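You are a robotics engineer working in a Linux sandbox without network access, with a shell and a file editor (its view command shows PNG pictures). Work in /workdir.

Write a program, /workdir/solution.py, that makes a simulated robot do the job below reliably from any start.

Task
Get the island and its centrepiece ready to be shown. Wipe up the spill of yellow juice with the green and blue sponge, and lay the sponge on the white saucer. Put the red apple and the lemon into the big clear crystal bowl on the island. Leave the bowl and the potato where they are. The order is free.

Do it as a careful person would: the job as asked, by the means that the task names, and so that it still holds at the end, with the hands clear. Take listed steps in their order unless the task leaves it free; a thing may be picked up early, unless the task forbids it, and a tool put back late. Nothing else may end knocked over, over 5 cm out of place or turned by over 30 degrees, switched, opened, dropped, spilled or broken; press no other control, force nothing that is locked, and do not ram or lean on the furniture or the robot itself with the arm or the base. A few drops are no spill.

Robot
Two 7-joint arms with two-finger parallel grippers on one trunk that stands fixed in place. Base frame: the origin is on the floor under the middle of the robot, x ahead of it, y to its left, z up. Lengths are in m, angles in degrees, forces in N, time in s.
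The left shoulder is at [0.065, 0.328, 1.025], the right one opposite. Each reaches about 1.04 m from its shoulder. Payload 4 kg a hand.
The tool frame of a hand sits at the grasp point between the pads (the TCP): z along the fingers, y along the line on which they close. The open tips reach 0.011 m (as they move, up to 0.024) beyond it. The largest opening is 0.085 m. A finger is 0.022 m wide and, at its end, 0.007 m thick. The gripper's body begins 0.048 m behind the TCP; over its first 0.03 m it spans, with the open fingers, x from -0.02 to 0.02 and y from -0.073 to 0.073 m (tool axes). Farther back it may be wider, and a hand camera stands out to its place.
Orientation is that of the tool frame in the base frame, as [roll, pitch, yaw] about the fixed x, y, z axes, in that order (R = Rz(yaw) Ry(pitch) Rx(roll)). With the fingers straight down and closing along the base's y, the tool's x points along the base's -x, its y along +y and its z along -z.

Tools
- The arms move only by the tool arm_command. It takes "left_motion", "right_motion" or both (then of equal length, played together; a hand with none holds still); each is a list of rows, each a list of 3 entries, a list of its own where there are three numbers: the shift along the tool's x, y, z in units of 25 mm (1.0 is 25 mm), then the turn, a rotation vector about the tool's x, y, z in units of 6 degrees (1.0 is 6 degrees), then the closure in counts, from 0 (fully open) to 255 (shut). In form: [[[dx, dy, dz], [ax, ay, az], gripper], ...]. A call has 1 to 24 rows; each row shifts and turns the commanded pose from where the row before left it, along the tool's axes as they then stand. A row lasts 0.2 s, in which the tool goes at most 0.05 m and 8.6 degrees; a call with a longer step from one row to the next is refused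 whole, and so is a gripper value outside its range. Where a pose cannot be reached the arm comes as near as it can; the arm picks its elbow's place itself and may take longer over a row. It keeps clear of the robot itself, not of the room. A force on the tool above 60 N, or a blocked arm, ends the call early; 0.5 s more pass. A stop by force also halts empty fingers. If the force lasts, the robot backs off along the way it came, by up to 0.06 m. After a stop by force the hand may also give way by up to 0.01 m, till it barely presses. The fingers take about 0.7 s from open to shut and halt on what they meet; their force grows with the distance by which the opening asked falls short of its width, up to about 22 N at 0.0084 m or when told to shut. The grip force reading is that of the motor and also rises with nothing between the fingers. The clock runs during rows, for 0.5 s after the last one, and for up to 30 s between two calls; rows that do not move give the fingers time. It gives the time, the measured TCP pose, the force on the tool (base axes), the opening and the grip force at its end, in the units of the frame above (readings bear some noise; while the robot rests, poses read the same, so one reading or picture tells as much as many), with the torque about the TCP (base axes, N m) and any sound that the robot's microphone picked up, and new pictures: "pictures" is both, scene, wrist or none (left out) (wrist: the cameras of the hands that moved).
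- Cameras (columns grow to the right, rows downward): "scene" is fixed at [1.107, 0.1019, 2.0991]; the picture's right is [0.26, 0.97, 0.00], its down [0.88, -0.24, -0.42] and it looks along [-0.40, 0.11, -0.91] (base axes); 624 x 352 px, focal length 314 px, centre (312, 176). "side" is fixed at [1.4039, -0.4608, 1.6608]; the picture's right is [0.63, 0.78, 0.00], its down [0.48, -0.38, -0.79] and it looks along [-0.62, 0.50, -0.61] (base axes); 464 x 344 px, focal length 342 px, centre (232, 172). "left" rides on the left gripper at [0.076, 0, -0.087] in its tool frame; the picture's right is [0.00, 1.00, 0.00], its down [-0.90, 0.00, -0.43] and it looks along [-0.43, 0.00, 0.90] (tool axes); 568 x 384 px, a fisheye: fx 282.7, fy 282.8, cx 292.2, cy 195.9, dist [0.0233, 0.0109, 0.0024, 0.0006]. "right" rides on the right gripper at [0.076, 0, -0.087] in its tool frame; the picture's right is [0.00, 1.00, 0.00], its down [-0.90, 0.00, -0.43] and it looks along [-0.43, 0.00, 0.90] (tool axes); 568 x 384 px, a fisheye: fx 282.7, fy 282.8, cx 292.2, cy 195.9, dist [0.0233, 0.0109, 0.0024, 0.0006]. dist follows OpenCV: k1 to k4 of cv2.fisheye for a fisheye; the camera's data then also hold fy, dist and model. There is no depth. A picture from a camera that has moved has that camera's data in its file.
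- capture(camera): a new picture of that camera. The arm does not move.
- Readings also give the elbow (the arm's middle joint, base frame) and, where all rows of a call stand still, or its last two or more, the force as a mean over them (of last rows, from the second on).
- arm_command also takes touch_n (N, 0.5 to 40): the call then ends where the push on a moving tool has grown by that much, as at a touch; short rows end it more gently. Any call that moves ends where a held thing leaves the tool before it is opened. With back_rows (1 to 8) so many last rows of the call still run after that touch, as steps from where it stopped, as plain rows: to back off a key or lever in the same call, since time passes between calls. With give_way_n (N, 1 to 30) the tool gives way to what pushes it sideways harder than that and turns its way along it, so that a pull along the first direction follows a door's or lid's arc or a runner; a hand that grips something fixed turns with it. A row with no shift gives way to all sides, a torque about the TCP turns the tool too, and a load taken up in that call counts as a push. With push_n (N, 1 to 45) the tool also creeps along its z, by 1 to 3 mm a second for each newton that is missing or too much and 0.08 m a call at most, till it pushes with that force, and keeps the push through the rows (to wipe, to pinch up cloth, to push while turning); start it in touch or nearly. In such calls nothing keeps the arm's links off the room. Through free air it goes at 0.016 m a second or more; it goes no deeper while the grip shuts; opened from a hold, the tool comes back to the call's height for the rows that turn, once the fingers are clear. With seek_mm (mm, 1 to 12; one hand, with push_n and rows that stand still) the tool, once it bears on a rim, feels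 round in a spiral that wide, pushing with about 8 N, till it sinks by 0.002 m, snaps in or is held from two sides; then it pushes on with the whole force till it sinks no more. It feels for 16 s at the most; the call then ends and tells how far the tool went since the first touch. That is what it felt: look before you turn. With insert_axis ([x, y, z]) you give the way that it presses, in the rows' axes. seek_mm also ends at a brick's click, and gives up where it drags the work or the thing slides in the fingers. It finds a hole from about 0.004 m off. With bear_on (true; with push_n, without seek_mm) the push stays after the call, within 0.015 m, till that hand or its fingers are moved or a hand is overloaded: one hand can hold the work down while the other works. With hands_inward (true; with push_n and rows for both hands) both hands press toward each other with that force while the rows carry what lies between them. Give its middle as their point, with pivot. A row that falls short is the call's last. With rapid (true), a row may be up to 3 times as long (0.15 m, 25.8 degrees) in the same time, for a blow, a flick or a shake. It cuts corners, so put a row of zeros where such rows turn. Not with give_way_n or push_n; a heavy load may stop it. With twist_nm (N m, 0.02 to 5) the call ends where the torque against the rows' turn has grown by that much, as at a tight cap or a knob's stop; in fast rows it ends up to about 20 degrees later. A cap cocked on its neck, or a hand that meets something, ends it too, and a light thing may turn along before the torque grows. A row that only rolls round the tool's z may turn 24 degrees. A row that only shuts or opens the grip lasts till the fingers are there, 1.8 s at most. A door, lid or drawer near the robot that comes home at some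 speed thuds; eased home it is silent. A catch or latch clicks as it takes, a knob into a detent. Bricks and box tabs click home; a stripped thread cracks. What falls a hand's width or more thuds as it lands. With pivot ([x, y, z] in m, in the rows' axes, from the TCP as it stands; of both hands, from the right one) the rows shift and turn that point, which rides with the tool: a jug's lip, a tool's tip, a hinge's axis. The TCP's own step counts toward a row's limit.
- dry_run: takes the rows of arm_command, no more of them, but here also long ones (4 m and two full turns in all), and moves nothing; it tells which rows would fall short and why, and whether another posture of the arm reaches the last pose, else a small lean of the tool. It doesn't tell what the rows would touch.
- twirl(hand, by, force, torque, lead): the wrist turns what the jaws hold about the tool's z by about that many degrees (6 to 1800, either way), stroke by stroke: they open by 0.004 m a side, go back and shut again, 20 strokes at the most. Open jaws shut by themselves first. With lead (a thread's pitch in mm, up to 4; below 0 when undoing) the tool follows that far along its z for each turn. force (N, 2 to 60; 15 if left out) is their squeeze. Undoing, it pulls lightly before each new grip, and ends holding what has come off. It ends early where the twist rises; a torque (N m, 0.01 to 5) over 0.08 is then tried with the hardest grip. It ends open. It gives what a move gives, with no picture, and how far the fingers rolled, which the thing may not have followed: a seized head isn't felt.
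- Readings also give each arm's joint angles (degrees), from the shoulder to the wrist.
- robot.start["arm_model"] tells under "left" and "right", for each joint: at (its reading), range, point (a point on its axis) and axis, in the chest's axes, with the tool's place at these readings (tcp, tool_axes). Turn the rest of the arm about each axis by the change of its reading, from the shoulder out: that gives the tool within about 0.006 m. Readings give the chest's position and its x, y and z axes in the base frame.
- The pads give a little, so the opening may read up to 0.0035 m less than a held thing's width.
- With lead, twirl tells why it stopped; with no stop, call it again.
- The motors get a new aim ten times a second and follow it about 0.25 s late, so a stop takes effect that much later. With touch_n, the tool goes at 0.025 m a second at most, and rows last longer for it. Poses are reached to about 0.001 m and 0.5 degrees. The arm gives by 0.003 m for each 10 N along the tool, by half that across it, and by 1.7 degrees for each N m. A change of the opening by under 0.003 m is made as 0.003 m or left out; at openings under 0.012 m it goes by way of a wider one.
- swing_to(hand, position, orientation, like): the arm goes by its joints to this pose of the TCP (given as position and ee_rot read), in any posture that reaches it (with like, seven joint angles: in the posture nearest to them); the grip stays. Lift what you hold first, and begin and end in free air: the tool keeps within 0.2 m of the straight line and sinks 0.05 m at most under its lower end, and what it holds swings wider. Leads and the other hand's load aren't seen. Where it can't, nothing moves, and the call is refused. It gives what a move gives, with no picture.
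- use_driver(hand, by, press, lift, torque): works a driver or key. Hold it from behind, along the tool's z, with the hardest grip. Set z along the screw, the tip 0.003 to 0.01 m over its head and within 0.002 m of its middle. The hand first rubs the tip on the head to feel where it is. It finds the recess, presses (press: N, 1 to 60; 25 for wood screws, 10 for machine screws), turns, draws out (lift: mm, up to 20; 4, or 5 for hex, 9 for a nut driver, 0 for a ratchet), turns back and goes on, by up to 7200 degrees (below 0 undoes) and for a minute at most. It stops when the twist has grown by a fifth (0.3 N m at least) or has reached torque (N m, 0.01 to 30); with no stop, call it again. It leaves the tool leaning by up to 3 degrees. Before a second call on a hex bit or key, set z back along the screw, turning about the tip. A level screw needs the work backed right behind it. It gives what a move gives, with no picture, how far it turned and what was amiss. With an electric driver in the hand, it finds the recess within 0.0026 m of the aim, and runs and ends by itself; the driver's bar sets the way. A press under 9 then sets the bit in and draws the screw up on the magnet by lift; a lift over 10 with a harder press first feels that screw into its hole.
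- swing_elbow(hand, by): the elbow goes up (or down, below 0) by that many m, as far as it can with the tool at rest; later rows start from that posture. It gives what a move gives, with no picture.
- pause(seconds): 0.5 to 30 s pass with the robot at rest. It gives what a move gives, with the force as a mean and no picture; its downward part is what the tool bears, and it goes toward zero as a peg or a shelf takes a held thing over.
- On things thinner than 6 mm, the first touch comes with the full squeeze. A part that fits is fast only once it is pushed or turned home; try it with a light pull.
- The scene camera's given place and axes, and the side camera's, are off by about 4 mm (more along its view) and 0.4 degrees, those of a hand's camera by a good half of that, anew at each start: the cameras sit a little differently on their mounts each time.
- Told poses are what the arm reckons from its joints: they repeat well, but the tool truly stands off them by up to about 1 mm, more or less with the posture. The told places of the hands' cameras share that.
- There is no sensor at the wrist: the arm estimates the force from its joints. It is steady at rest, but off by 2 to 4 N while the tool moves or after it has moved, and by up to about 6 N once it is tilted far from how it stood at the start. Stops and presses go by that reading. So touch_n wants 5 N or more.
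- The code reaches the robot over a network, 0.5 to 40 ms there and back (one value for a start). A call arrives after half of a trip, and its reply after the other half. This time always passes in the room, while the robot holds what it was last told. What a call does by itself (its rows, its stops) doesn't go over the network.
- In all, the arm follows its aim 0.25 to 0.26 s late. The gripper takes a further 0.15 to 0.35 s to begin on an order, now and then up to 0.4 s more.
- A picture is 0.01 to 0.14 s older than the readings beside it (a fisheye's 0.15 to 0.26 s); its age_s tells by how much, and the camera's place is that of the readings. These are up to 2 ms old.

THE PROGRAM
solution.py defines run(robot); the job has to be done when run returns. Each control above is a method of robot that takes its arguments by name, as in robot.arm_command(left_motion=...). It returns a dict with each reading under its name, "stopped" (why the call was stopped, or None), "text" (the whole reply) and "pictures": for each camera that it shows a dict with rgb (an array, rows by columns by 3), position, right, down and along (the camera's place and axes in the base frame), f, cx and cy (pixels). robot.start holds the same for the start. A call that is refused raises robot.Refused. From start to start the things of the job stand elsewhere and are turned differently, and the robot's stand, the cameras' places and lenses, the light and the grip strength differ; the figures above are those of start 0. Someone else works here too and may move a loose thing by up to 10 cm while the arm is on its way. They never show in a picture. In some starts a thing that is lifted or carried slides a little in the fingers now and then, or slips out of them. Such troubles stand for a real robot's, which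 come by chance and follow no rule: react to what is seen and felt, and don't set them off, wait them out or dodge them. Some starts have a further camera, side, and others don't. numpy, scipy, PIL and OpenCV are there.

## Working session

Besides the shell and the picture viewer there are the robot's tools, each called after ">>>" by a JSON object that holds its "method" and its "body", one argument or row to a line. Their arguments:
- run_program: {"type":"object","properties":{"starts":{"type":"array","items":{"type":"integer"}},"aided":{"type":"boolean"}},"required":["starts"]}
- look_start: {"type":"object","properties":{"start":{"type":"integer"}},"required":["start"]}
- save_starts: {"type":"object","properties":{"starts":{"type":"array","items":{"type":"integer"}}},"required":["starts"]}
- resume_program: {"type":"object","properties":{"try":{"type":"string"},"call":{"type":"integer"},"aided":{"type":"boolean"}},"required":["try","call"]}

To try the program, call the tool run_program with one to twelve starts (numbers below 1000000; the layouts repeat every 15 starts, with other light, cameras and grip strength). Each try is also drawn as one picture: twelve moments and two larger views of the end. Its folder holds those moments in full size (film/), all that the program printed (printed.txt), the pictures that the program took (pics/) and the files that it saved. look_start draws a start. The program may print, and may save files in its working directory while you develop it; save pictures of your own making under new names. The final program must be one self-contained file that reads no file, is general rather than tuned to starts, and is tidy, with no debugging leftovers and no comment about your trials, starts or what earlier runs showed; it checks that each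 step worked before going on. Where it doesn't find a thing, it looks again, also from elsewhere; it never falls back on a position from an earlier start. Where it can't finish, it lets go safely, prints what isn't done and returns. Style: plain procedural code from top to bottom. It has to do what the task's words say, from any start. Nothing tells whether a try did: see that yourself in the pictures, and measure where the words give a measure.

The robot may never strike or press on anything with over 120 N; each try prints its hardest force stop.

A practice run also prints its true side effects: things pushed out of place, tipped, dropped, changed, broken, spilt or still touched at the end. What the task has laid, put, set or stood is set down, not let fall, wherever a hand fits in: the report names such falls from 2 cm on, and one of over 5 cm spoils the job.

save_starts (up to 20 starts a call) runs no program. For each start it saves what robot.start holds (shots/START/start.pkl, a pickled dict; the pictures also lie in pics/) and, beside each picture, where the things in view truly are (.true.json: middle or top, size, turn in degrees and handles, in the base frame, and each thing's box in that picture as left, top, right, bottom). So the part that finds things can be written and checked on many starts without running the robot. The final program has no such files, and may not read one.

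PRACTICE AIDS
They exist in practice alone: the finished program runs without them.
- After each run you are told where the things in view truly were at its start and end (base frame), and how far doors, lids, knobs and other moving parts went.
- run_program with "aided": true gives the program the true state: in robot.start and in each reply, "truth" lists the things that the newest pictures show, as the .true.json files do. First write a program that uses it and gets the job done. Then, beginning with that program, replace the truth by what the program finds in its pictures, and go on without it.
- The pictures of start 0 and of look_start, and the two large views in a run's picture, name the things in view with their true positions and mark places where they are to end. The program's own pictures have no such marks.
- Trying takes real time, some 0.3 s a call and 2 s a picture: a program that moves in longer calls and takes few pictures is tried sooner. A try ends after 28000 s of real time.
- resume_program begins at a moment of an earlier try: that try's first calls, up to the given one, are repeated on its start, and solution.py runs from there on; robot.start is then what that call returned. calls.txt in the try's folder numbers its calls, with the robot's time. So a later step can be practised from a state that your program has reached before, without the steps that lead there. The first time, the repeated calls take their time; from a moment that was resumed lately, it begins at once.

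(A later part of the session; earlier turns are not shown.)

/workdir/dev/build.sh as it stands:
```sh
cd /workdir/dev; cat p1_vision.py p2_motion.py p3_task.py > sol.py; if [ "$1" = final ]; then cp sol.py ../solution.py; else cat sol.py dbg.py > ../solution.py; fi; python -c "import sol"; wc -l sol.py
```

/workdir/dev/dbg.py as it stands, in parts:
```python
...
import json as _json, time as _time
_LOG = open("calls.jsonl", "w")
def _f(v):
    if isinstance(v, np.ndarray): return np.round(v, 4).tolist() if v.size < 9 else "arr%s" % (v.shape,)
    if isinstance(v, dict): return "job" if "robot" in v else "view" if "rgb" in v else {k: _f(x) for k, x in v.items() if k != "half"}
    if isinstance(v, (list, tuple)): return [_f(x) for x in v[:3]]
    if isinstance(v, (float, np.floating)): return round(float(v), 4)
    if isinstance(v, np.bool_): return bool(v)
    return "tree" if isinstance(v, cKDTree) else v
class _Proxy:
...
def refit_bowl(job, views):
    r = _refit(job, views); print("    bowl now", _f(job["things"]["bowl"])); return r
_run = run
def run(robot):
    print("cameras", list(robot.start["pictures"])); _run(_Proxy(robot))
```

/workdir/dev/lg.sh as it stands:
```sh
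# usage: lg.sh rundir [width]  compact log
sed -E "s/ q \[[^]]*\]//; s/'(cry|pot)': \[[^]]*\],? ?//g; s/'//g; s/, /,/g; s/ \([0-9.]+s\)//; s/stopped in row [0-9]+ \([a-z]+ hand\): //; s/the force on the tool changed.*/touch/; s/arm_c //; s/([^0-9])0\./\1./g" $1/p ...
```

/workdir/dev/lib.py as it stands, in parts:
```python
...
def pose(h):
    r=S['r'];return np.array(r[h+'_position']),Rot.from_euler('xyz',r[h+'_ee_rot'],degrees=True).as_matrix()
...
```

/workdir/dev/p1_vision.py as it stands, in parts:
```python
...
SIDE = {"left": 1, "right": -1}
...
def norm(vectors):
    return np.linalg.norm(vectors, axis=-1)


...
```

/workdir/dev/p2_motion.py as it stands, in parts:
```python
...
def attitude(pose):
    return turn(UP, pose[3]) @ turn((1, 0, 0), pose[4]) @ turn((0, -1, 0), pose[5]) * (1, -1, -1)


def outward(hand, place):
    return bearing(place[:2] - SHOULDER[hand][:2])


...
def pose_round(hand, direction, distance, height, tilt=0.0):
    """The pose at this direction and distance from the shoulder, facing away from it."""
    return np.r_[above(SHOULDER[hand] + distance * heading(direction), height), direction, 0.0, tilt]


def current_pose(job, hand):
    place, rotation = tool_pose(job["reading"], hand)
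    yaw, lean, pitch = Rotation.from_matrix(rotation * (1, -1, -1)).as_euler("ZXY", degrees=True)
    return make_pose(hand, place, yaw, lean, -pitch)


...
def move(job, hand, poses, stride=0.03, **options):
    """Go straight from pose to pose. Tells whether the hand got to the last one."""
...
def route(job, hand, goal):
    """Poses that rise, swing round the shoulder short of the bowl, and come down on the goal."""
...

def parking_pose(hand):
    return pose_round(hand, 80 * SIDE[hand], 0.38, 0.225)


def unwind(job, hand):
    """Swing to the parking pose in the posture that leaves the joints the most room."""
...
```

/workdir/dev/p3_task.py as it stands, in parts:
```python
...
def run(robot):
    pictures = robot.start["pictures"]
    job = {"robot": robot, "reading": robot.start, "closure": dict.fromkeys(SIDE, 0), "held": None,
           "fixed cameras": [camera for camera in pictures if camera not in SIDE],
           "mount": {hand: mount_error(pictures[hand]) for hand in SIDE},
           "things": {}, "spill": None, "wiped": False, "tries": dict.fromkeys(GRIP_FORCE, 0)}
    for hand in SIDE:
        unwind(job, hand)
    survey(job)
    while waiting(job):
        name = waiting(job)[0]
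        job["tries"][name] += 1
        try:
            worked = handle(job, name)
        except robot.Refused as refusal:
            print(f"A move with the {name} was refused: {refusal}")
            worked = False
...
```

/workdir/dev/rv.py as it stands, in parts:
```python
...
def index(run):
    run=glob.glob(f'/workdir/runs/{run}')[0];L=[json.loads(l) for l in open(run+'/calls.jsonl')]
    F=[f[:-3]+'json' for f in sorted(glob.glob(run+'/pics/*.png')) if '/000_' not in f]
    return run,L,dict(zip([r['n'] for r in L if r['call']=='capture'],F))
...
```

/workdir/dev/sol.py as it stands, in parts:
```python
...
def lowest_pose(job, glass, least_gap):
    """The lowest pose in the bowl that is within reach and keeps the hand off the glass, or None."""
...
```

```bash
cd /workdir; for s in 0 1 2 5 6; do echo "== $s"; sh dev/lg.sh runs/009_start$s 170 | awk '/lowest_pose/{n++; if(n%2==0){c=5}} c>0{ if($0!~/n2 g[0-9]+  t.*(w .05|w .07[0-9]+ [12][0-9])/) print; c--} /bowl now/{if(n%2==1)print} /STOP|wiping_poses/{if(c==0)print substr($0,1,120)}' | cut -c1-140; done; grep -o "#[0-9]* [a-z_]* l.*q \[.*\]" runs/009_start2/printed.txt | sed -E 's/ F .* q / /; s/arm_c l //; s/, /,/g' | awk 'NR%2==0' | cut -c1-110
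```

```text
== 0
    bowl now {place: [.9324,.408,.925],yaw: 33.7161,score: .233,doubt: .0037}
lowest_pose [] -> [.9595,.4211,.9969,25.742,-1.4209,43.1612]
  #19 l n24 g97 T t60.4 [.959,.42,.997] [26.0,-2.0,43.0] F [-.2,-1.7,-1.3] w .0557 6.6 
  #20 l n2 g48  t61.8 [.959,.42,.998] [26.0,-2.0,43.0] F [.3,-2.0,-.5] w .0691 .0 
  #21 l n23 g48  t66.9 [.922,.393,1.235] [26.0,-1.0,57.0] F [.6,-2.6,-1.1] w .0691 .2 
    bowl now {place: [.9325,.4081,.925],yaw: 33.7949,score: .2646,doubt: .0037}
lowest_pose [] -> [.9245,.407,1.0289,12.4103,6.0706,36.7637]
  #40 l n24 g59 T t106.5 [.923,.406,1.03] [13.0,6.0,36.0] F [-2.6,-3.4,.3] w .0737 20.4 STOP touch
  #41 l n2 g0  t107.9 [.924,.407,1.031] [13.0,6.0,37.0] F [.2,-1.9,.7] w .0852 .0 
  #42 l n23 g0  t113.0 [.891,.384,1.234] [13.0,6.0,49.0] F [.3,-2.3,-2.3] w .0852 .0 
wiping_poses [] -> [[.6235,.0004,.9518,33.0183,.0,64.9],[.531,-.0597,.9518,33.0183,.0,64.9],[.5199,-.0427,.9518,33.0183,
== 1
  #13 l n2 g87  t34.4 [.524,.398,.956] [87.0,-.0,.0] F [-.7,.6,.0] w .0592 .0 STOP the held thing left the tool; the com
    bowl now {place: [1.0001,.1797,.925],yaw: 168.8795,score: .205,doubt: .0037}
lowest_pose [] -> [1.0236,.1936,1.0325,-19.6298,21.6855,54.7076]
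  #23 l n24 g107 T t63.1 [1.023,.193,1.032] [-20.0,22.0,55.0] F [-1.3,.9,-2.6] w .0547 13.5 
  #24 l n2 g48  t64.4 [1.023,.194,1.032] [-20.0,22.0,55.0] F [-1.9,.2,-1.2] w .0687 .1 
  #25 l n24 g48  t69.7 [.984,.2,1.235] [-20.0,22.0,64.0] F [-2.4,.7,-2.1] w .0687 .1 
    bowl now {place: [1.0,.1804,.925],yaw: 168.9551,score: .2143,doubt: .0037}
lowest_pose [] -> [1.0126,.1573,1.0372,-2.9106,-23.2548,54.1182]
  #44 l n24 g59 T t111.2 [1.011,.153,1.044] [-3.0,-23.0,54.0] F [-1.1,.4,-2.3] w .0721 20.2 STOP touch
  #45 l n2 g0  t112.7 [1.012,.154,1.045] [-3.0,-23.0,54.0] F [-.2,.3,-1.2] w .0853 .5 
  #46 l n22 g0  t117.7 [.973,.165,1.234] [-3.0,-23.0,63.0] F [-.7,.3,-1.9] w .0853 .1 
wiping_poses [] -> [[.506,.1664,.9541,51.2372,.0,-.3],[.4358,.079,.9541,51.2372,.0,-.3],[.418,.0934,.9541,51.2372,.0,-.3
  #75 r n19 g123 T t183.2 [.299,-.173,.97] [33.0,-.0,-.0] F [1.4,1.6,1.9] w .0459 6.2 STOP touch
== 2
    bowl now {place: [.9997,.1799,.925],yaw: 169.1162,score: .1967,doubt: .0037}
lowest_pose [] -> [1.0233,.1937,1.0319,-19.4119,21.6263,54.613]
  #20 l n24 g97 T t58.7 [1.023,.192,1.031] [-20.0,22.0,55.0] F [-.1,1.9,.0] w .0552 8.6 
  #21 l n2 g48  t60.2 [1.023,.192,1.031] [-19.0,22.0,55.0] F [-.3,1.2,2.0] w .0696 .0 
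  #22 l n24 g48  t65.7 [.983,.201,1.236] [-20.0,21.0,64.0] F [-.1,1.8,.8] w .0696 .0 
    bowl now {place: [.9997,.1806,.925],yaw: 169.0238,score: .1989,doubt: .0037}
lowest_pose [] -> [1.0166,.1582,1.0333,-2.5861,-22.0377,54.9332]
  #40 l n24 g49 T t106.7 [1.015,.157,1.042] [-3.0,-22.0,55.0] F [-.3,3.1,.1] w .072 15.8 STOP touch
  #41 l n2 g0  t108.0 [1.016,.158,1.042] [-3.0,-22.0,55.0] F [.1,2.3,.5] w .0852 .0 
  #42 l n22 g0  t112.9 [.976,.166,1.234] [-3.0,-22.0,63.0] F [-1.3,2.0,1.1] w .0852 .1 
wiping_poses [] -> [[.4841,.0924,.9543,-25.4179,.0,.3],[.3851,.1395,.9543,-25.4179,.0,.3],[.3945,.1593,.9543,-25.4179,.0
== 5
    bowl now {place: [.9354,.4106,.925],yaw: 34.0269,score: .2608,doubt: .0037}
lowest_pose [] -> [.9629,.4248,.9972,27.0093,-1.3682,44.4017]
  #20 l n3 g107  t52.6 [.924,.397,1.236] [27.0,-1.0,58.0] F [-1.2,.4,-1.8] w .0552 11.8 
  #21 l n24 g107 T t63.2 [.963,.424,.998] [27.0,-1.0,45.0] F [-1.7,2.5,.2] w .0552 11.6 
  #22 l n2 g48  t64.6 [.963,.424,.998] [27.0,-2.0,44.0] F [-1.1,2.2,.1] w .0698 .2 
  #23 l n23 g48  t69.7 [.925,.397,1.235] [27.0,-1.0,58.0] F [-2.8,-.3,-.9] w .0698 .1 
    bowl now {place: [.9352,.4102,.925],yaw: 34.1124,score: .2659,doubt: .0038}
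lowest_pose [] -> [.9298,.409,1.0268,13.1127,5.0369,37.5912]
  #43 l n24 g70 T t112.2 [.928,.409,1.035] [13.0,5.0,38.0] F [-1.0,1.7,-2.1] w .0716 18.8 STOP touch
  #44 l n2 g0  t113.5 [.928,.409,1.036] [13.0,5.0,38.0] F [-.7,1.8,.2] w .0849 .0 
  #45 l n22 g0  t118.4 [.896,.384,1.235] [13.0,5.0,50.0] F [-1.9,.3,.1] w .0849 .0 
wiping_poses [] -> [[.6258,.0002,.9565,32.9713,.0,19.9],[.5333,-.0598,.9565,32.9713,.0,19.9],[.5222,-.0427,.9565,32.9713
== 6
    bowl now {place: [1.0009,.1792,.925],yaw: 168.8884,score: .1979,doubt: .0037}
lowest_pose [] -> [1.024,.1931,1.0337,-19.5763,21.7738,54.9104]
  #20 l n24 g97 T t59.5 [1.025,.194,1.033] [-20.0,22.0,55.0] F [-.1,1.0,-3.1] w .0548 10.0 
  #21 l n2 g48  t61.5 [1.024,.193,1.033] [-20.0,22.0,55.0] F [-.1,-.2,.4] w .0693 .6 
  #22 l n24 g48  t67.0 [.985,.199,1.235] [-19.0,22.0,64.0] F [.3,.8,-2.1] w .0693 .1 
    bowl now {place: [1.0008,.1795,.925],yaw: 168.9855,score: .1934,doubt: .0037}
lowest_pose [] -> [1.0135,.1565,1.0378,-2.8887,-23.1704,54.4139]
  #40 l n24 g49 T t108.0 [1.012,.156,1.047] [-3.0,-23.0,55.0] F [2.6,1.2,-1.4] w .0723 16.7 STOP touch
  #41 l n2 g0  t109.3 [1.012,.156,1.047] [-3.0,-23.0,55.0] F [2.5,1.4,-.3] w .0851 .1 
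  #42 l n22 g0  t114.2 [.975,.165,1.235] [-3.0,-23.0,63.0] F [.8,.8,-1.1] w .0851 .0 
wiping_poses [] -> [[.5074,.167,.9539,51.091,.0,-.2],[.4366,.0792,.9539,51.091,.0,-.2],[.4188,.0936,.9539,51.091,.0,-.2]
#5 n17 g0  t23.7 [0.36,0.404,1.054] [63.0,0.0,0.0] [-39,2,-26,104,1,75,-50]
#9 n5 g0 T t29.6 [0.351,0.401,0.955] [70.0,0.0,-0.0] [-37,7,-25,118,3,56,-60]
#12 n2 g97  t33.1 [0.351,0.401,0.956] [70.0,-0.0,-0.0] [-37,6,-25,119,3,55,-60]
#14 n24 g97  t40.1 [0.738,0.226,1.235] [-9.0,0.0,55.0] [-21,22,-46,76,35,36,-24]
#17 n14 g97  t46.7 [0.984,0.2,1.234] [-19.0,21.0,64.0] [5,61,-46,7,46,48,21]
#20 n24 g97 T t58.7 [1.023,0.192,1.031] [-20.0,22.0,55.0] [8,75,-40,6,47,44,16]
#22 n24 g48  t65.7 [0.983,0.201,1.236] [-20.0,21.0,64.0] [5,60,-42,8,41,48,22]
#25 n2 g0  t70.2 [0.739,0.225,1.234] [-9.0,0.0,55.0] [-18,21,-39,76,30,35,-20]
#28 n5 g0 T t77.7 [0.456,0.511,1.009] [24.0,0.0,-0.0] [-46,22,-32,89,12,72,-11]
#32 n2 g39  t82.2 [0.453,0.51,0.96] [25.0,0.0,-0.0] [-46,25,-30,96,14,63,-13]
#34 n6 g49  t85.2 [0.454,0.51,1.02] [25.0,0.0,0.0] [-46,21,-30,88,11,73,-11]
#37 n14 g49  t94.5 [0.976,0.164,1.234] [-3.0,-22.0,63.0] [7,61,-34,6,29,49,-21]
#40 n24 g49 T t106.7 [1.015,0.157,1.042] [-3.0,-22.0,55.0] [6,73,-34,8,25,42,-16]
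#42 n22 g0  t112.9 [0.976,0.166,1.234] [-3.0,-22.0,63.0] [7,60,-30,9,26,47,-22]
#45 n21 g0  t120.5 [0.3,0.222,1.056] [-67.0,0.0,0.0] [-51,-12,-60,109,-10,77,60]
#49 n5 g0 T t126.2 [0.3,0.221,0.957] [-70.0,0.0,0.0] [-47,8,-76,123,9,56,36]
#52 n6 g123  t130.2 [0.3,0.221,1.018] [-70.0,0.0,0.0] [-53,-9,-66,115,-9,69,60]
#55 n13 g123  t136.7 [0.484,0.093,0.978] [-25.0,0.0,0.0] [-116,-42,-110,83,-39,82,31]
#57 n24 g123  t143.7 [0.456,0.155,0.954] [-25.0,-0.0,1.0] [-116,-37,-109,96,-38,73,40]
#59 n4 g123  t148.5 [0.511,0.153,0.98] [-25.0,-0.0,0.0] [-124,-41,-112,83,-38,82,38]
#62 n13 g123  t155.0 [0.331,0.008,1.074] [-50.0,-0.0,10.0] [-77,-22,-100,92,-27,76,29]
#66 n19 g123 T t162.4 [0.4,-0.067,0.967] [-50.0,0.0,0.0] [-101,-45,-116,76,-40,83,32]
#68 n10 g42  t166.4 [0.4,-0.067,1.087] [-50.0,0.0,0.0] [-104,-40,-113,58,-37,100,27]
#71 n10 g42  t173.5 [0.387,0.594,1.129] [39.0,0.0,0.0] [-176,-38,-85,73,-40,106,39]
```

```bash
cd /workdir/dev; python - <<'E'
s=open('p2_motion.py').read()
a=s.index('def parking_pose')
s=s[:a]+'''def unwind(job, hand, pose):
    """Swing to a pose near the shoulder, in the elbow-up posture that leaves the joints the most room."""
    orientation = Rotation.from_matrix(attitude(pose)).as_euler("xyz", degrees=True)
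    posture = [-SIDE[hand] * float(pose[3]), 9, 0, 80, 0, 90, 0]
    try:
        job["reading"] = job["robot"].swing_to(hand=hand, position=pose[:3].tolist(),
                                               orientation=orientation.tolist(), like=posture)
    except job["robot"].Refused as refusal:
        print(f"The {hand} arm keeps its posture: {refusal}")


def follow_route(job, hand, goal):
    """Go to the goal; an arm that has twisted itself up, or falls short, is unwound on the way."""
    stride = 0.03 if job["held"] else 0.04
    if abs(job["reading"][hand + "_joint angles"][2]) < 55:
        arrived = move(job, hand, route(job, hand, goal), stride)
        if arrived or job["reading"]["stopped"]:
            return arrived
    clear = pose_round(hand, outward(hand, current_pose(job, hand)), 0.38, 0.18)
    move(job, hand, route(job, hand, clear), stride)
    if job["reading"]["stopped"]:
        return False
    unwind(job, hand, clear)
    return move(job, hand, route(job, hand, goal), stride)


def parking_pose(hand):
    return pose_round(hand, 80 * SIDE[hand], 0.38, 0.225)


def park(job, hand):
    """Take the arm out to the side, away from the cameras' view and from the other arm."""
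    goal = parking_pose(hand)
    return norm(current_pose(job, hand)[:3] - goal[:3]) < 0.02 or follow_route(job, hand, goal)


def travel(job, hand, goal):
    return all(park(job, other) for other in SIDE if other != hand) and follow_route(job, hand, goal)
'''
open('p2_motion.py','w').write(s)
s=open('p1_vision.py').read()
import re
s=re.sub(r'PARKED_JOINTS.*\n','',s)
open('p1_vision.py','w').write(s)
s=open('p3_task.py').read()
s=s.replace('        unwind(job, hand)\n','        unwind(job, hand, parking_pose(hand))\n')
open('p3_task.py','w').write(s)
s=open('dbg.py').read()
s=s.replace('_LOG = open("calls.jsonl", "w")\n','''_LOG = open("calls.jsonl", "w"); _TXT = open("log.txt", "w"); _EV = []
def _p(*a): print(*a, file=_TXT, flush=True)
''').replace('                print(','                _p(').replace('            print((','            _p((').replace('; print("    bowl','; _p("    bowl')
s=s.replace('        return r\n    globals','''        if name in ("handle", "set_aside", "wiping_poses"): _EV.append(name[0] if name != "handle" else a[1][0].upper() + ("" if r else "!"))
        return r
    globals''')
s=s.replace('''    print("cameras", list(robot.start["pictures"])); _run(_Proxy(robot))''','''    _run(_Proxy(robot)); print(len(robot.start["pictures"]), "cams", " ".join(_EV))''')
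open('dbg.py','w').write(s)
E
sed -i 's#$1/printed.txt#$1/log.txt#' lg.sh; sh build.sh
```

```text
992 sol.py
```

>>> {"method": "run_program", "body": {
  "starts": [7,8,9,10,11,12,13,14,17,28,66,29],
  "aided": true
}}

```text
start 7: the program ran to its end; ended at 189 s after 77 calls; force stops 0; side effects: none; picture: runs/010_start7/film.png
truly, at the start (base frame, m): sponge middle [0.441, -0.109, 0.941]; saucer middle [0.674, -0.287, 0.935], turned -29.0 degrees; apple middle [0.642, 0.28, 0.958], turned 4.0 degrees; crystal bowl middle [1.0, 0.18, 1.07], turned 169.0 degrees; lemon middle [0.416, 0.323, 0.953], turned -149.0 degrees
truly, at the end (base frame, m): sponge middle [0.673, -0.289, 0.952]; saucer middle [0.674, -0.287, 0.935], turned -29.0 degrees; apple middle [1.005, 0.145, 0.997], turned 78.0 degrees; crystal bowl middle [1.0, 0.18, 1.07], turned 169.0 degrees; lemon middle [1.043, 0.2, 0.991], turned 153.0 degrees
The island is ready.
4 cams L A w S

start 8: the program ran to its end; ended at 176 s after 74 calls; force stops 0; side effects: none; picture: runs/010_start8/film.png
truly, at the start (base frame, m): sponge middle [0.388, -0.694, 0.941]; saucer middle [0.729, -0.8, 0.935], turned 161.0 degrees; apple middle [0.424, -0.232, 0.958], turned 129.0 degrees; crystal bowl middle [0.95, -0.37, 1.07], turned 169.0 degrees; lemon middle [0.381, -0.052, 0.953], turned -108.0 degrees
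truly, at the end (base frame, m): sponge middle [0.73, -0.804, 0.952]; saucer middle [0.729, -0.8, 0.935], turned 161.0 degrees; apple middle [0.967, -0.334, 0.994], turned 67.0 degrees; crystal bowl middle [0.95, -0.37, 1.07], turned 169.0 degrees; lemon middle [0.986, -0.397, 0.99], turned -177.0 degrees
The island is ready.
4 cams L A w S

start 9: the program ran to its end; ended at 197 s after 78 calls; force stops 0; side effects: none; picture: runs/010_start9/film.png
truly, at the start (base frame, m): sponge middle [0.857, -0.049, 0.941]; saucer middle [1.007, -0.153, 0.935], turned 102.0 degrees; apple middle [0.298, 0.161, 0.958], turned 92.0 degrees; crystal bowl middle [0.933, 0.41, 1.07], turned -146.0 degrees; lemon middle [0.577, 0.378, 0.953], turned 95.0 degrees
truly, at the end (base frame, m): sponge middle [1.009, -0.152, 0.952]; saucer middle [1.007, -0.153, 0.935], turned 102.0 degrees; apple middle [0.914, 0.439, 0.994], turned 126.0 degrees; crystal bowl middle [0.933, 0.41, 1.07], turned -146.0 degrees; lemon middle [0.979, 0.414, 0.99], turned -133.0 degrees
The island is ready.
4 cams L A w S

start 10: the program ran to its end; ended at 167 s after 71 calls; force stops 0; side effects: none; picture: runs/010_start10/film.png
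truly, at the start (base frame, m): sponge middle [0.34, -0.608, 0.941]; saucer middle [0.383, -0.833, 0.935], turned 64.0 degrees; apple middle [0.392, -0.169, 0.958], turned -96.0 degrees; crystal bowl middle [0.95, -0.37, 1.07], turned 169.0 degrees; lemon middle [0.477, -0.288, 0.953], turned -163.0 degrees
truly, at the end (base frame, m): sponge middle [0.382, -0.83, 0.952]; saucer middle [0.383, -0.833, 0.935], turned 64.0 degrees; apple middle [0.966, -0.333, 0.994], turned -170.0 degrees; crystal bowl middle [0.95, -0.37, 1.07], turned 169.0 degrees; lemon middle [0.988, -0.395, 0.99], turned -163.0 degrees
The island is ready.
4 cams L A w S

start 11: the program ran to its end; ended at 189 s after 78 calls; force stops 0; side effects: none; picture: runs/010_start11/film.png
truly, at the start (base frame, m): sponge middle [0.318, -0.063, 0.941]; saucer middle [0.459, -0.287, 0.935], turned 82.0 degrees; apple middle [0.331, 0.184, 0.958], turned -89.0 degrees; crystal bowl middle [1.0, 0.18, 1.07], turned 169.0 degrees; lemon middle [0.508, 0.535, 0.953], turned 38.0 degrees; potato middle [0.527, -0.09, 0.951], turned -180.0 degrees
truly, at the end (base frame, m): sponge middle [0.457, -0.288, 0.952]; saucer middle [0.459, -0.287, 0.935], turned 82.0 degrees; apple middle [0.992, 0.141, 0.998], turned -107.0 degrees; crystal bowl middle [1.0, 0.18, 1.07], turned 169.0 degrees; lemon middle [1.043, 0.184, 0.991], turned -24.0 degrees
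The island is ready.
4 cams L A w S

start 12: the program ran to its end; ended at 170 s after 73 calls; force stops 0; side effects: none; picture: runs/010_start12/film.png
truly, at the start (base frame, m): sponge middle [0.607, -0.446, 0.941]; saucer middle [0.396, -0.787, 0.935], turned -80.0 degrees; apple middle [0.415, -0.097, 0.958], turned 104.0 degrees; crystal bowl middle [0.95, -0.37, 1.07], turned 169.0 degrees; lemon middle [0.598, -0.17, 0.953], turned -166.0 degrees
truly, at the end (base frame, m): sponge middle [0.394, -0.786, 0.952]; saucer middle [0.396, -0.787, 0.935], turned -80.0 degrees; apple middle [0.964, -0.331, 0.999], turned 44.0 degrees; crystal bowl middle [0.95, -0.37, 1.07], turned 169.0 degrees; lemon middle [0.99, -0.392, 0.99], turned -174.0 degrees
The island is ready.
4 cams L A w S

start 13: the program ran to its end; ended at 199 s after 80 calls; force stops 0; side effects: none; picture: runs/010_start13/film.png
truly, at the start (base frame, m): sponge middle [0.484, -0.158, 0.941]; saucer middle [0.766, -0.422, 0.935], turned 35.0 degrees; apple middle [0.418, 0.107, 0.958], turned 32.0 degrees; crystal bowl middle [0.933, 0.41, 1.07], turned -146.0 degrees; lemon middle [0.287, 0.129, 0.953], turned -58.0 degrees
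truly, at the end (base frame, m): sponge middle [0.767, -0.423, 0.952]; saucer middle [0.766, -0.422, 0.935], turned 35.0 degrees; apple middle [0.897, 0.416, 1.0], turned 103.0 degrees; crystal bowl middle [0.933, 0.41, 1.07], turned -146.0 degrees; lemon middle [0.969, 0.428, 0.99], turned 28.0 degrees
The island is ready.
4 cams L A w S

start 14: the program ran to its end; ended at 178 s after 74 calls; force stops 0; side effects: none; picture: runs/010_start14/film.png
truly, at the start (base frame, m): sponge middle [0.271, -0.506, 0.941]; saucer middle [0.23, -0.709, 0.935], turned 92.0 degrees; apple middle [0.51, -0.084, 0.958], turned 119.0 degrees; crystal bowl middle [0.95, -0.37, 1.07], turned 169.0 degrees; lemon middle [0.234, -0.199, 0.953], turned 107.0 degrees; potato middle [0.527, -0.64, 0.951], turned -180.0 degrees
truly, at the end (base frame, m): sponge middle [0.23, -0.709, 0.952]; saucer middle [0.23, -0.709, 0.935], turned 92.0 degrees; apple middle [0.962, -0.327, 1.004], turned 43.0 degrees; crystal bowl middle [0.95, -0.37, 1.07], turned 169.0 degrees; lemon middle [0.987, -0.39, 0.991], turned 10.0 degrees
The island is ready.
4 cams L A w S

start 17: the program ran to its end; ended at 193 s after 87 calls; force stops 0; side effects: none; picture: runs/010_start17/film.png
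truly, at the start (base frame, m): sponge middle [0.3, 0.223, 0.941]; saucer middle [0.399, -0.068, 0.935], turned -78.0 degrees; apple middle [0.456, 0.511, 0.958], turned 158.0 degrees; crystal bowl middle [1.0, 0.18, 1.07], turned 169.0 degrees; lemon middle [0.351, 0.401, 0.953], turned -113.0 degrees; potato middle [0.567, -0.09, 0.951], turned -180.0 degrees
truly, at the end (base frame, m): sponge middle [0.398, -0.066, 0.952]; saucer middle [0.399, -0.068, 0.935], turned -78.0 degrees; apple middle [0.963, 0.163, 0.999], turned 20.0 degrees; crystal bowl middle [1.0, 0.18, 1.07], turned 169.0 degrees; lemon middle [1.044, 0.195, 0.99], turned 146.0 degrees
The left arm keeps its posture: it found no way there; nothing moved
The left arm keeps its posture: it found no way there; nothing moved
The left arm keeps its posture: it found no way there; nothing moved
The left arm keeps its posture: it found no way there; nothing moved
The left arm keeps its posture: it found no way there; nothing moved
The island is ready.
4 cams L A w S

start 28: the program ran to its end; ended at 194 s after 78 calls; force stops 0; side effects: none; picture: runs/010_start28/film.png
truly, at the start (base frame, m): sponge middle [0.484, -0.158, 0.941]; saucer middle [0.766, -0.422, 0.935], turned 35.0 degrees; apple middle [0.418, 0.107, 0.958], turned 32.0 degrees; crystal bowl middle [0.933, 0.41, 1.07], turned -146.0 degrees; lemon middle [0.287, 0.129, 0.953], turned -58.0 degrees
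truly, at the end (base frame, m): sponge middle [0.764, -0.424, 0.952]; saucer middle [0.766, -0.422, 0.935], turned 35.0 degrees; apple middle [0.896, 0.42, 1.0], turned 109.0 degrees; crystal bowl middle [0.934, 0.411, 1.07], turned -146.0 degrees; lemon middle [0.968, 0.433, 0.99], turned 31.0 degrees
The island is ready.
4 cams L A w S

start 66: the program ran to its end; ended at 185 s after 74 calls; force stops 0; side effects: none; picture: runs/010_start66/film.png
truly, at the start (base frame, m): sponge middle [0.533, -0.08, 0.941]; saucer middle [0.366, -0.168, 0.935], turned 11.0 degrees; apple middle [0.566, 0.495, 0.958], turned 170.0 degrees; crystal bowl middle [1.0, 0.18, 1.07], turned 169.0 degrees; lemon middle [0.595, 0.314, 0.953], turned 104.0 degrees; potato middle [0.65, -0.147, 0.951], turned -180.0 degrees
truly, at the end (base frame, m): sponge middle [0.364, -0.166, 0.952]; saucer middle [0.366, -0.168, 0.935], turned 11.0 degrees; apple middle [0.988, 0.147, 0.997], turned 79.0 degrees; crystal bowl middle [1.0, 0.18, 1.07], turned 169.0 degrees; lemon middle [1.043, 0.198, 0.99], turned 155.0 degrees
The island is ready.
4 cams L A w S

start 29: the program ran to its end; ended at 426 s after 196 calls; force stops 0; side effects: none; picture: runs/010_start29/film.png
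truly, at the start (base frame, m): sponge middle [0.271, -0.506, 0.941]; saucer middle [0.23, -0.709, 0.935], turned 92.0 degrees; apple middle [0.51, -0.084, 0.958], turned 119.0 degrees; crystal bowl middle [0.95, -0.37, 1.07], turned 169.0 degrees; lemon middle [0.234, -0.199, 0.953], turned 107.0 degrees; potato middle [0.527, -0.64, 0.951], turned -180.0 degrees
truly, at the end (base frame, m): sponge middle [0.229, -0.71, 0.952]; saucer middle [0.23, -0.709, 0.935], turned 92.0 degrees; apple middle [0.613, -0.435, 0.958], turned 98.0 degrees; crystal bowl middle [0.95, -0.37, 1.07], turned 169.0 degrees; lemon middle [0.992, -0.375, 0.99], turned -13.0 degrees
Not done: the apple is not in the bowl.
4 cams L A! s A! s A! s A! s A! s A! s w S
```

```bash
cd /workdir; sh dev/lg.sh runs/010_start29 | sed -n 28,75p | cut -c1-130; grep -o "#[0-9]* [a-z_]* l.*q \[.*\]" runs/010_start17/log.txt | sed -E 's/ F .* q / /; s/arm_c l //; s/, /,/g' | tail -32 | head -24 | cut -c1-110
```

```text
  #12 r n2 g87  t37.7 [.234,-.195,.956] [106.0,.0,.0] F [-1.6,.0,1.9] w .0568 1.9 
  #13 r n2 g97  t39.0 [.234,-.195,.956] [106.0,.0,.0] F [-1.8,-.1,3.0] w .0551 10.6 
close_on [lemon,right] -> True
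  #14 r n6 g97  t40.8 [.234,-.195,1.016] [106.0,.0,.0] F [-1.1,.3,-2.2] w .0547 10.6 
pick_up [lemon] -> True
  #15 r n24 g97  t46.1 [.608,-.311,1.213] [11.0,.0,48.0] F [-1.3,1.3,-1.3] w .0547 10.5 
  #16 r n7 g97  t48.1 [.686,-.359,1.236] [-2.0,-.0,55.0] F [-2.6,.9,-.8] w .0547 10.2 
  #17 capture right {spo: [.271,-.506,.941],sau: [.23,-.709,.935],app: [.51,-.084,.958],lem: [.686,-.359,1.23],}
refit_bowl [] -> True
    bowl now {place: [.9516,-.3707,.925],yaw: 168.7284,score: .3117,doubt: .0051}
lowest_pose [] -> [.9823,-.3731,.9972,-4.1182,1.3687,44.2189]
  #18 r n14 g97  t52.7 [.936,-.359,1.235] [-4.0,1.0,56.0] F [-.1,.7,-1.2] w .0547 9.8 
  #19 capture right {spo: [.271,-.506,.941],sau: [.23,-.709,.935],app: [.51,-.084,.958],lem: [.936,-.359,1.228]}
refit_bowl [] -> True
    bowl now {place: [.9516,-.3706,.925],yaw: 168.8095,score: .1834,doubt: .0037}
lowest_pose [] -> [.9823,-.373,.9972,-4.0506,1.3681,44.2371]
  #20 r n2 g97  t54.7 [.937,-.358,1.235] [-4.0,2.0,55.0] F [-1.2,.3,-1.1] w .0547 10.6 
  #21 r n24 g97 T t65.4 [.982,-.374,1.0] [-4.0,1.0,44.0] F [-1.2,.6,2.3] w .0547 8.8 STOP touch
  #22 r n2 g48  t66.8 [.982,-.374,1.0] [-4.0,1.0,44.0] F [-1.5,.9,2.6] w .0687 .0 
  #23 r n23 g48  t71.9 [.937,-.358,1.235] [-4.0,1.0,55.0] F [.0,.7,.1] w .0687 .1 
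  #24 capture right {spo: [.271,-.506,.941],sau: [.23,-.709,.935],app: [.51,-.084,.958],lem: [.992,-.375,.99]}
    sight [lemon] -> {place: [.9959,-.3735,.9885],yaw: 166.6552,doubt: .0031,base: .035}
  #25 r n10 g48  t74.7 [.686,-.357,1.234] [-2.0,.0,55.0] F [-.4,1.0,-.2] w .0687 .1 
put_in_bowl [] -> True
handle [lemon] -> True
choose_grasp [apple] -> [right,[.5081,-.0862,.9595,25.823,.0,.0]]
  #26 r n2 g0  t76.3 [.686,-.357,1.235] [-2.0,.0,55.0] F [-.2,.9,-.3] w .0847 .0 
  #27 r n17 g0  t80.2 [.509,-.088,1.058] [26.0,-.0,.0] F [-1.5,-.5,.7] w .0847 .1 
  #28 capture right {spo: [.271,-.506,.941],sau: [.23,-.709,.935],app: [.51,-.084,.958],lem: [.992,-.375,.99]}
    sight [apple] -> {place: [.5109,-.0833,.9575],yaw: 40.5213,doubt: .0015,base: .0}
choose_grasp [apple] -> [right,[.5109,-.0833,.9595,25.5213,.0,.0]]
  #29 r n5 g0 T t83.3 [.51,-.084,1.01] [26.0,-.0,.0] F [-2.2,.6,2.9] w .0847 .0 
  #30 capture right {spo: [.271,-.506,.941],sau: [.23,-.709,.935],app: [.51,-.084,.958],lem: [.992,-.375,.99]}
    sight [apple] -> {place: [.5106,-.0832,.9575],yaw: 5.3008,doubt: .0016,base: .0}
choose_grasp [apple] -> [right,[.5106,-.0832,.9595,20.3008,.0,.0]]
  #31 r n5 g0 T t86.2 [.511,-.082,.959] [20.0,-.0,-.0] F [-1.4,.5,3.5] w .0847 .1 
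  #32 capture right {spo: [.271,-.506,.941],sau: [.23,-.709,.935],app: [.51,-.084,.958],lem: [.992,-.375,.99]}
    sight [apple] -> {place: [.5107,-.0832,.9575],yaw: 56.9327,doubt: .0035,base: .0}
reach_round [apple,right] -> True
  #33 r n2 g39  t87.7 [.511,-.083,.959] [20.0,-.0,-.0] F [-.9,.2,4.0] w .0731 4.0 
  #34 r n2 g49  t89.0 [.511,-.083,.96] [20.0,-.0,-.0] F [-.9,.8,4.1] w .0728 15.7 
close_on [apple,right] -> True
  #35 r n6 g49  t90.8 [.511,-.082,1.019] [20.0,-.0,-.0] F [-1.8,.1,-2.8] w .0728 16.1 
pick_up [apple] -> True
  #36 r n21 g49  t95.5 [.682,-.359,1.233] [-2.0,.0,55.0] F [-.2,.0,-1.7] w .0724 14.0 
  #37 capture right {spo: [.271,-.506,.941],sau: [.23,-.709,.935],app: [.683,-.359,1.23],lem: [.992,-.375,.99],}
refit_bowl [] -> True
    bowl now {place: [.9517,-.3703,.925],yaw: 168.7227,score: .3452,doubt: .0051}
#39 n14 g59  t95.3 [0.976,0.165,1.235] [-3.0,-22.0,63.0] [7,60,-34,8,29,48,-22]
#41 n2 g59  t98.7 [0.977,0.166,1.236] [-3.0,-22.0,63.0] [7,61,-34,5,29,49,-21]
#42 n24 g59 T t107.8 [1.015,0.159,1.042] [-2.0,-22.0,55.0] [5,73,-34,9,25,42,-17]
#43 n2 g0  t109.1 [1.015,0.159,1.042] [-2.0,-22.0,55.0] [5,73,-34,9,25,42,-17]
#44 n22 g0  t114.8 [0.976,0.165,1.234] [-2.0,-22.0,63.0] [7,60,-30,9,26,47,-22]
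#46 n10 g0  t118.2 [0.733,0.224,1.235] [-9.0,0.0,55.0] [-16,19,-36,77,26,33,-19]
#47 n21 g0  t123.1 [0.299,0.227,1.059] [-68.0,-0.0,-0.0] [-51,-12,-60,108,-10,78,63]
#49 n5 g0 T t126.0 [0.3,0.223,1.007] [-70.0,-0.0,0.0] [-54,-7,-69,116,-7,67,58]
#51 n5 g0 T t128.9 [0.3,0.222,0.956] [-69.0,0.0,-0.0] [-46,7,-74,123,8,55,36]
#53 n2 g123  t130.6 [0.3,0.222,0.958] [-69.0,1.0,-0.0] [-46,7,-74,123,8,56,36]
#54 n6 g123  t132.3 [0.301,0.223,1.017] [-69.0,0.0,-0.0] [-51,-8,-65,115,-7,68,57]
#55 n12 g123  t135.3 [0.407,0.175,1.104] [-24.0,0.0,-0.0] [-104,-26,-96,84,-26,93,31]
#56 n8 g123  t137.4 [0.352,0.189,1.076] [-26.0,-0.0,10.0] [-68,-22,-66,106,-25,76,33]
#58 n8 g123  t139.8 [0.402,0.164,1.104] [-26.0,-0.0,0.0] [-102,-26,-95,84,-26,93,32]
#59 n12 g123  t142.7 [0.484,0.093,0.978] [-25.0,0.0,-0.0] [-115,-44,-107,82,-42,85,33]
#60 n7 g123  t144.6 [0.484,0.093,0.956] [-25.0,-0.0,-0.0] [-116,-45,-108,85,-43,81,34]
#61 n24 g123  t149.9 [0.454,0.156,0.954] [-25.0,0.0,1.0] [-114,-40,-105,96,-40,75,42]
#62 n15 g123  t153.4 [0.51,0.154,0.953] [-25.0,0.0,-0.0] [-123,-45,-109,85,-42,80,42]
#63 n4 g123  t154.7 [0.51,0.152,0.98] [-25.0,-0.0,0.0] [-123,-43,-108,82,-41,84,40]
#64 n11 g123  t157.4 [0.414,0.19,1.105] [-21.0,0.0,-0.0] [-107,-27,-94,84,-27,94,32]
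#65 n8 g123  t159.6 [0.357,0.19,1.075] [-26.0,-0.0,10.0] [-71,-22,-66,105,-27,76,35]
#67 n7 g123  t161.8 [0.404,0.167,1.104] [-25.0,0.0,0.0] [-102,-27,-93,84,-27,94,32]
#68 n12 g123  t164.7 [0.335,0.008,1.075] [-50.0,0.0,10.0] [-76,-27,-93,91,-32,79,34]
#70 n7 g123  t167.0 [0.307,0.041,1.105] [-49.0,-0.0,-0.0] [-79,-27,-94,84,-27,94,32]
```

```bash
cd /workdir; sh dev/lg.sh runs/010_start29 | sed -n 76,100p | cut -c1-130;  sh dev/lg.sh runs/010_start29 | grep -c "lowest_pose.*None"; for d in runs/010_*; do echo -n "$d "; grep -h "swing" $d/log.txt | sed -E 's/.*swing (.).* t([0-9.]+) .* q (\[.*\]).*/\1 \2 \3/; s/, /,/g' | tr '\n' ' '; echo; done | cut -c1-200
```

```text
lowest_pose [] -> [.9495,-.4052,1.0155,-.1583,-29.0763,37.2423]
  #38 r n13 g49  t100.7 [.908,-.391,1.236] [-1.0,-29.0,48.0] F [-.2,1.3,-.3] w .0711 11.0 
  #39 capture right {spo: [.271,-.506,.941],sau: [.23,-.709,.935],app: [.905,-.395,1.227],lem: [.992,-.375,.99]}
refit_bowl [] -> True
    bowl now {place: [.9514,-.369,.925],yaw: 168.9862,score: .2259,doubt: .0037}
lowest_pose [] -> [.9586,-.3308,1.0144,-31.1209,33.6819,27.3922]
  #40 r n14 g49  t103.1 [.907,-.389,1.235] [-2.0,-27.0,48.0] F [-.6,1.2,-1.5] w .0711 11.2 
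  #41 r n9 g49  t106.2 [.681,-.358,1.235] [-3.0,-.0,55.0] F [.0,.5,-.3] w .0711 10.7 
put_in_bowl [] -> False
handle [apple] -> False
  #42 r n14 g49  t110.1 [.636,-.439,.998] [-11.0,.0,-.0] F [-.6,.2,-.3] w .0711 11.3 
  #43 r n12 g49 T t113.0 [.635,-.44,.963] [-11.0,.0,-1.0] F [-1.7,-.8,.4] w .0711 11.1 STOP touch
  #44 r n2 g0  t115.0 [.635,-.44,.962] [-11.0,.0,-1.0] F [-1.6,.0,1.4] w .0853 .1 
  #45 r n9 g0  t117.4 [.635,-.44,1.079] [-11.0,.0,-.0] F [-1.5,.5,1.2] w .0853 .1 
  #46 capture right {spo: [.271,-.506,.941],sau: [.23,-.709,.935],app: [.625,-.438,.958],lem: [.992,-.375,.99],}
    sight [saucer] -> None
    sight [apple] -> {place: [.6261,-.4374,.9575],yaw: 163.3796,doubt: .0015,base: .0}
set_down [] -> True
set_aside [] -> None
  #47 r n23 g0  t123.0 [.125,-.702,1.15] [-80.0,-.0,.0] F [-.1,.6,1.8] w .0853 .0 
  #48 capture scene {spo: [.271,-.506,.941],sau: [.23,-.709,.935],app: [.625,-.438,.958],lem: [.992,-.375,.99]}
  #49 capture side {spo: [.271,-.506,.941],sau: [.23,-.709,.935],app: [.625,-.438,.958],lem: [.992,-.375,.99]}
    sight [bowl] -> {place: [.9563,-.3675,.925],yaw: 168.0098,score: .4086,doubt: .0074}
    sight [saucer] -> {place: [.244,-.708,.935],doubt: .0167}
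    sight [lemon] -> {place: [.9997,-.3683,.9885],yaw: 157.4737,doubt: .0071,base: .035}
0
runs/010_start10 l 8.1 [-81,9,0,78,0,94,0] r 16.8 [-78,9,2,78,0,93,1] 
runs/010_start11 l 8.3 [-79,9,2,78,0,94,0] r 16.4 [-79,9,1,78,0,93,0] r 146.7 [43,9,-4,85,0,86,0] 
runs/010_start12 l 8.1 [-81,9,-1,77,0,94,0] r 14.2 [-77,9,4,78,0,94,1] 
runs/010_start13 l 9.0 [-79,9,2,77,0,94,0] r 18.3 [-78,9,3,78,0,93,1] l 44.3 [40,9,-2,86,0,85,0] r 173.5 [36,9,-3,85,1,86,-1] 
runs/010_start14 l 8.1 [-80,9,0,77,0,94,0] r 16.9 [-79,9,2,77,0,94,1] 
runs/010_start17 l 8.2 [-81,9,-1,78,0,94,0] r 16.3 [-80,9,1,78,0,93,1] l 186.9 [44,10,-7,85,1,86,-1] 
runs/010_start28 l 9.0 [-79,9,2,78,0,93,1] r 18.3 [-77,9,4,78,-1,93,1] l 46.1 [39,9,-3,86,1,85,0] 
runs/010_start29 l 8.5 [-82,9,-2,78,0,93,0] r 17.9 [-76,9,5,78,-1,94,1] 
runs/010_start66 l 8.3 [-80,9,0,77,0,94,0] r 16.4 [-78,9,2,78,0,94,0] 
runs/010_start7 l 8.7 [-79,9,2,78,0,94,1] r 16.8 [-80,9,1,78,0,94,0] r 146.6 [49,9,-4,86,1,85,0] 
runs/010_start8 l 8.3 [-80,9,0,78,0,94,0] r 14.6 [-80,9,1,78,0,94,0] 
runs/010_start9 l 8.2 [-80,9,0,78,0,93,0] r 17.5 [-78,9,3,78,-1,93,1] 
```

```bash
cd /workdir; grep -A2 "lowest_pose" runs/010_start29/log.txt | grep -v "capture\|^--" | sed -E 's/ F .* w / /; s/arm_c r //; s/, /,/g' | sed -n 6,40p | cut -c1-120; grep -n "^40 \|^39 \|^41 " runs/010_start29/calls.txt
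```

```text
lowest_pose [] -> [0.9495,-0.4052,1.0155,-0.1583,-29.0763,37.2423] (0.7s)
  #38 n13 g49  t100.7 [0.908,-0.391,1.236] [-1.0,-29.0,48.0] 0.0711 11.0 q [3,56,-12,6,35,70,10] 
lowest_pose [] -> [0.9586,-0.3308,1.0144,-31.1209,33.6819,27.3922] (0.7s)
  #40 n14 g49  t103.1 [0.907,-0.389,1.235] [-2.0,-27.0,48.0] 0.0711 11.2 q [3,57,-12,2,34,73,10] 
  #41 n9 g49  t106.2 [0.681,-0.358,1.235] [-3.0,-0.0,55.0] 0.0711 10.7 q [-21,9,-22,87,9,30,-7] 
lowest_pose [] -> [0.9493,-0.4053,1.0163,-0.4493,-29.1379,37.3612] (0.6s)
  #62 n13 g59  t151.7 [0.908,-0.391,1.235] [-0.0,-29.0,48.0] 0.0707 24.4 q [3,54,-13,10,37,68,9] 
lowest_pose [] -> [0.9585,-0.3305,1.0153,-31.2247,33.8172,27.3169] (0.7s)
  #64 n14 g59  t153.7 [0.907,-0.389,1.233] [-2.0,-27.0,48.0] 0.0707 24.5 q [4,57,-13,2,36,72,9] 
  #65 n9 g59  t156.6 [0.681,-0.357,1.235] [-3.0,0.0,55.0] 0.0707 24.2 q [-24,9,-25,87,10,30,-8] 
lowest_pose [] -> [0.9494,-0.4057,1.0162,-0.2726,-29.1678,37.2948] (0.7s)
  #86 n13 g59  t200.9 [0.908,-0.391,1.236] [-0.0,-30.0,48.0] 0.0707 22.0 q [2,53,-13,11,37,67,9] 
lowest_pose [] -> [0.9583,-0.3306,1.0155,-31.103,33.8292,27.3292] (0.6s)
  #88 n14 g59  t202.9 [0.907,-0.389,1.235] [-2.0,-27.0,48.0] 0.0707 22.7 q [4,57,-13,2,36,73,10] 
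  #89 n9 g59  t205.8 [0.682,-0.357,1.235] [-3.0,0.0,55.0] 0.0707 21.9 q [-17,9,-17,87,6,30,-5] 
lowest_pose [] -> [0.9492,-0.4055,1.0158,-0.3272,-29.1113,37.2741] (0.5s)
  #110 n13 g59  t249.4 [0.908,-0.389,1.236] [-0.0,-29.0,48.0] 0.0707 22.2 q [3,54,-6,10,30,68,10] 
lowest_pose [] -> [0.9584,-0.3307,1.0152,-31.3581,33.8378,27.2412] (0.5s)
  #112 n14 g59  t251.2 [0.908,-0.387,1.236] [-1.0,-27.0,48.0] 0.0707 22.4 q [4,56,-6,3,28,72,10] 
  #113 n9 g59  t254.1 [0.682,-0.358,1.236] [-3.0,0.0,55.0] 0.0707 22.3 q [-9,8,-7,87,2,30,-2] 
lowest_pose [] -> [0.9491,-0.4055,1.0164,-0.4351,-29.1706,37.3359] (0.6s)
  #133 n13 g49  t296.6 [0.908,-0.39,1.233] [0.0,-29.0,48.0] 0.0717 11.7 q [4,53,-1,11,24,67,10] 
lowest_pose [] -> [0.9582,-0.3307,1.0157,-31.2199,33.8862,27.2403] (0.6s)
  #135 n14 g49  t298.7 [0.908,-0.388,1.235] [-2.0,-27.0,48.0] 0.0717 12.5 q [4,56,0,3,23,72,10] 
  #136 n9 g49  t301.6 [0.682,-0.358,1.236] [-3.0,0.0,55.0] 0.0711 10.8 q [-10,8,-8,87,3,30,-2] 
lowest_pose [] -> [0.949,-0.4058,1.0162,-0.2508,-29.2205,37.2087] (0.7s)
  #157 n13 g59  t346.7 [0.907,-0.392,1.237] [-0.0,-29.0,48.0] 0.0704 24.0 q [4,54,-1,9,25,68,10] 
lowest_pose [] -> [0.9577,-0.3306,1.0157,-31.3682,33.947,27.0603] (0.6s)
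  #159 n14 g59  t348.7 [0.907,-0.388,1.236] [-2.0,-27.0,48.0] 0.0704 24.3 q [4,56,-1,2,24,72,10] 
  #160 n9 g59  t352.4 [0.682,-0.358,1.234] [-2.0,0.0,55.0] 0.0704 23.9 q [-12,8,-11,87,3,30,-2] 
39:39 100.8 s capture
40:40 103.1 s arm_command
41:41 106.2 s arm_command
```

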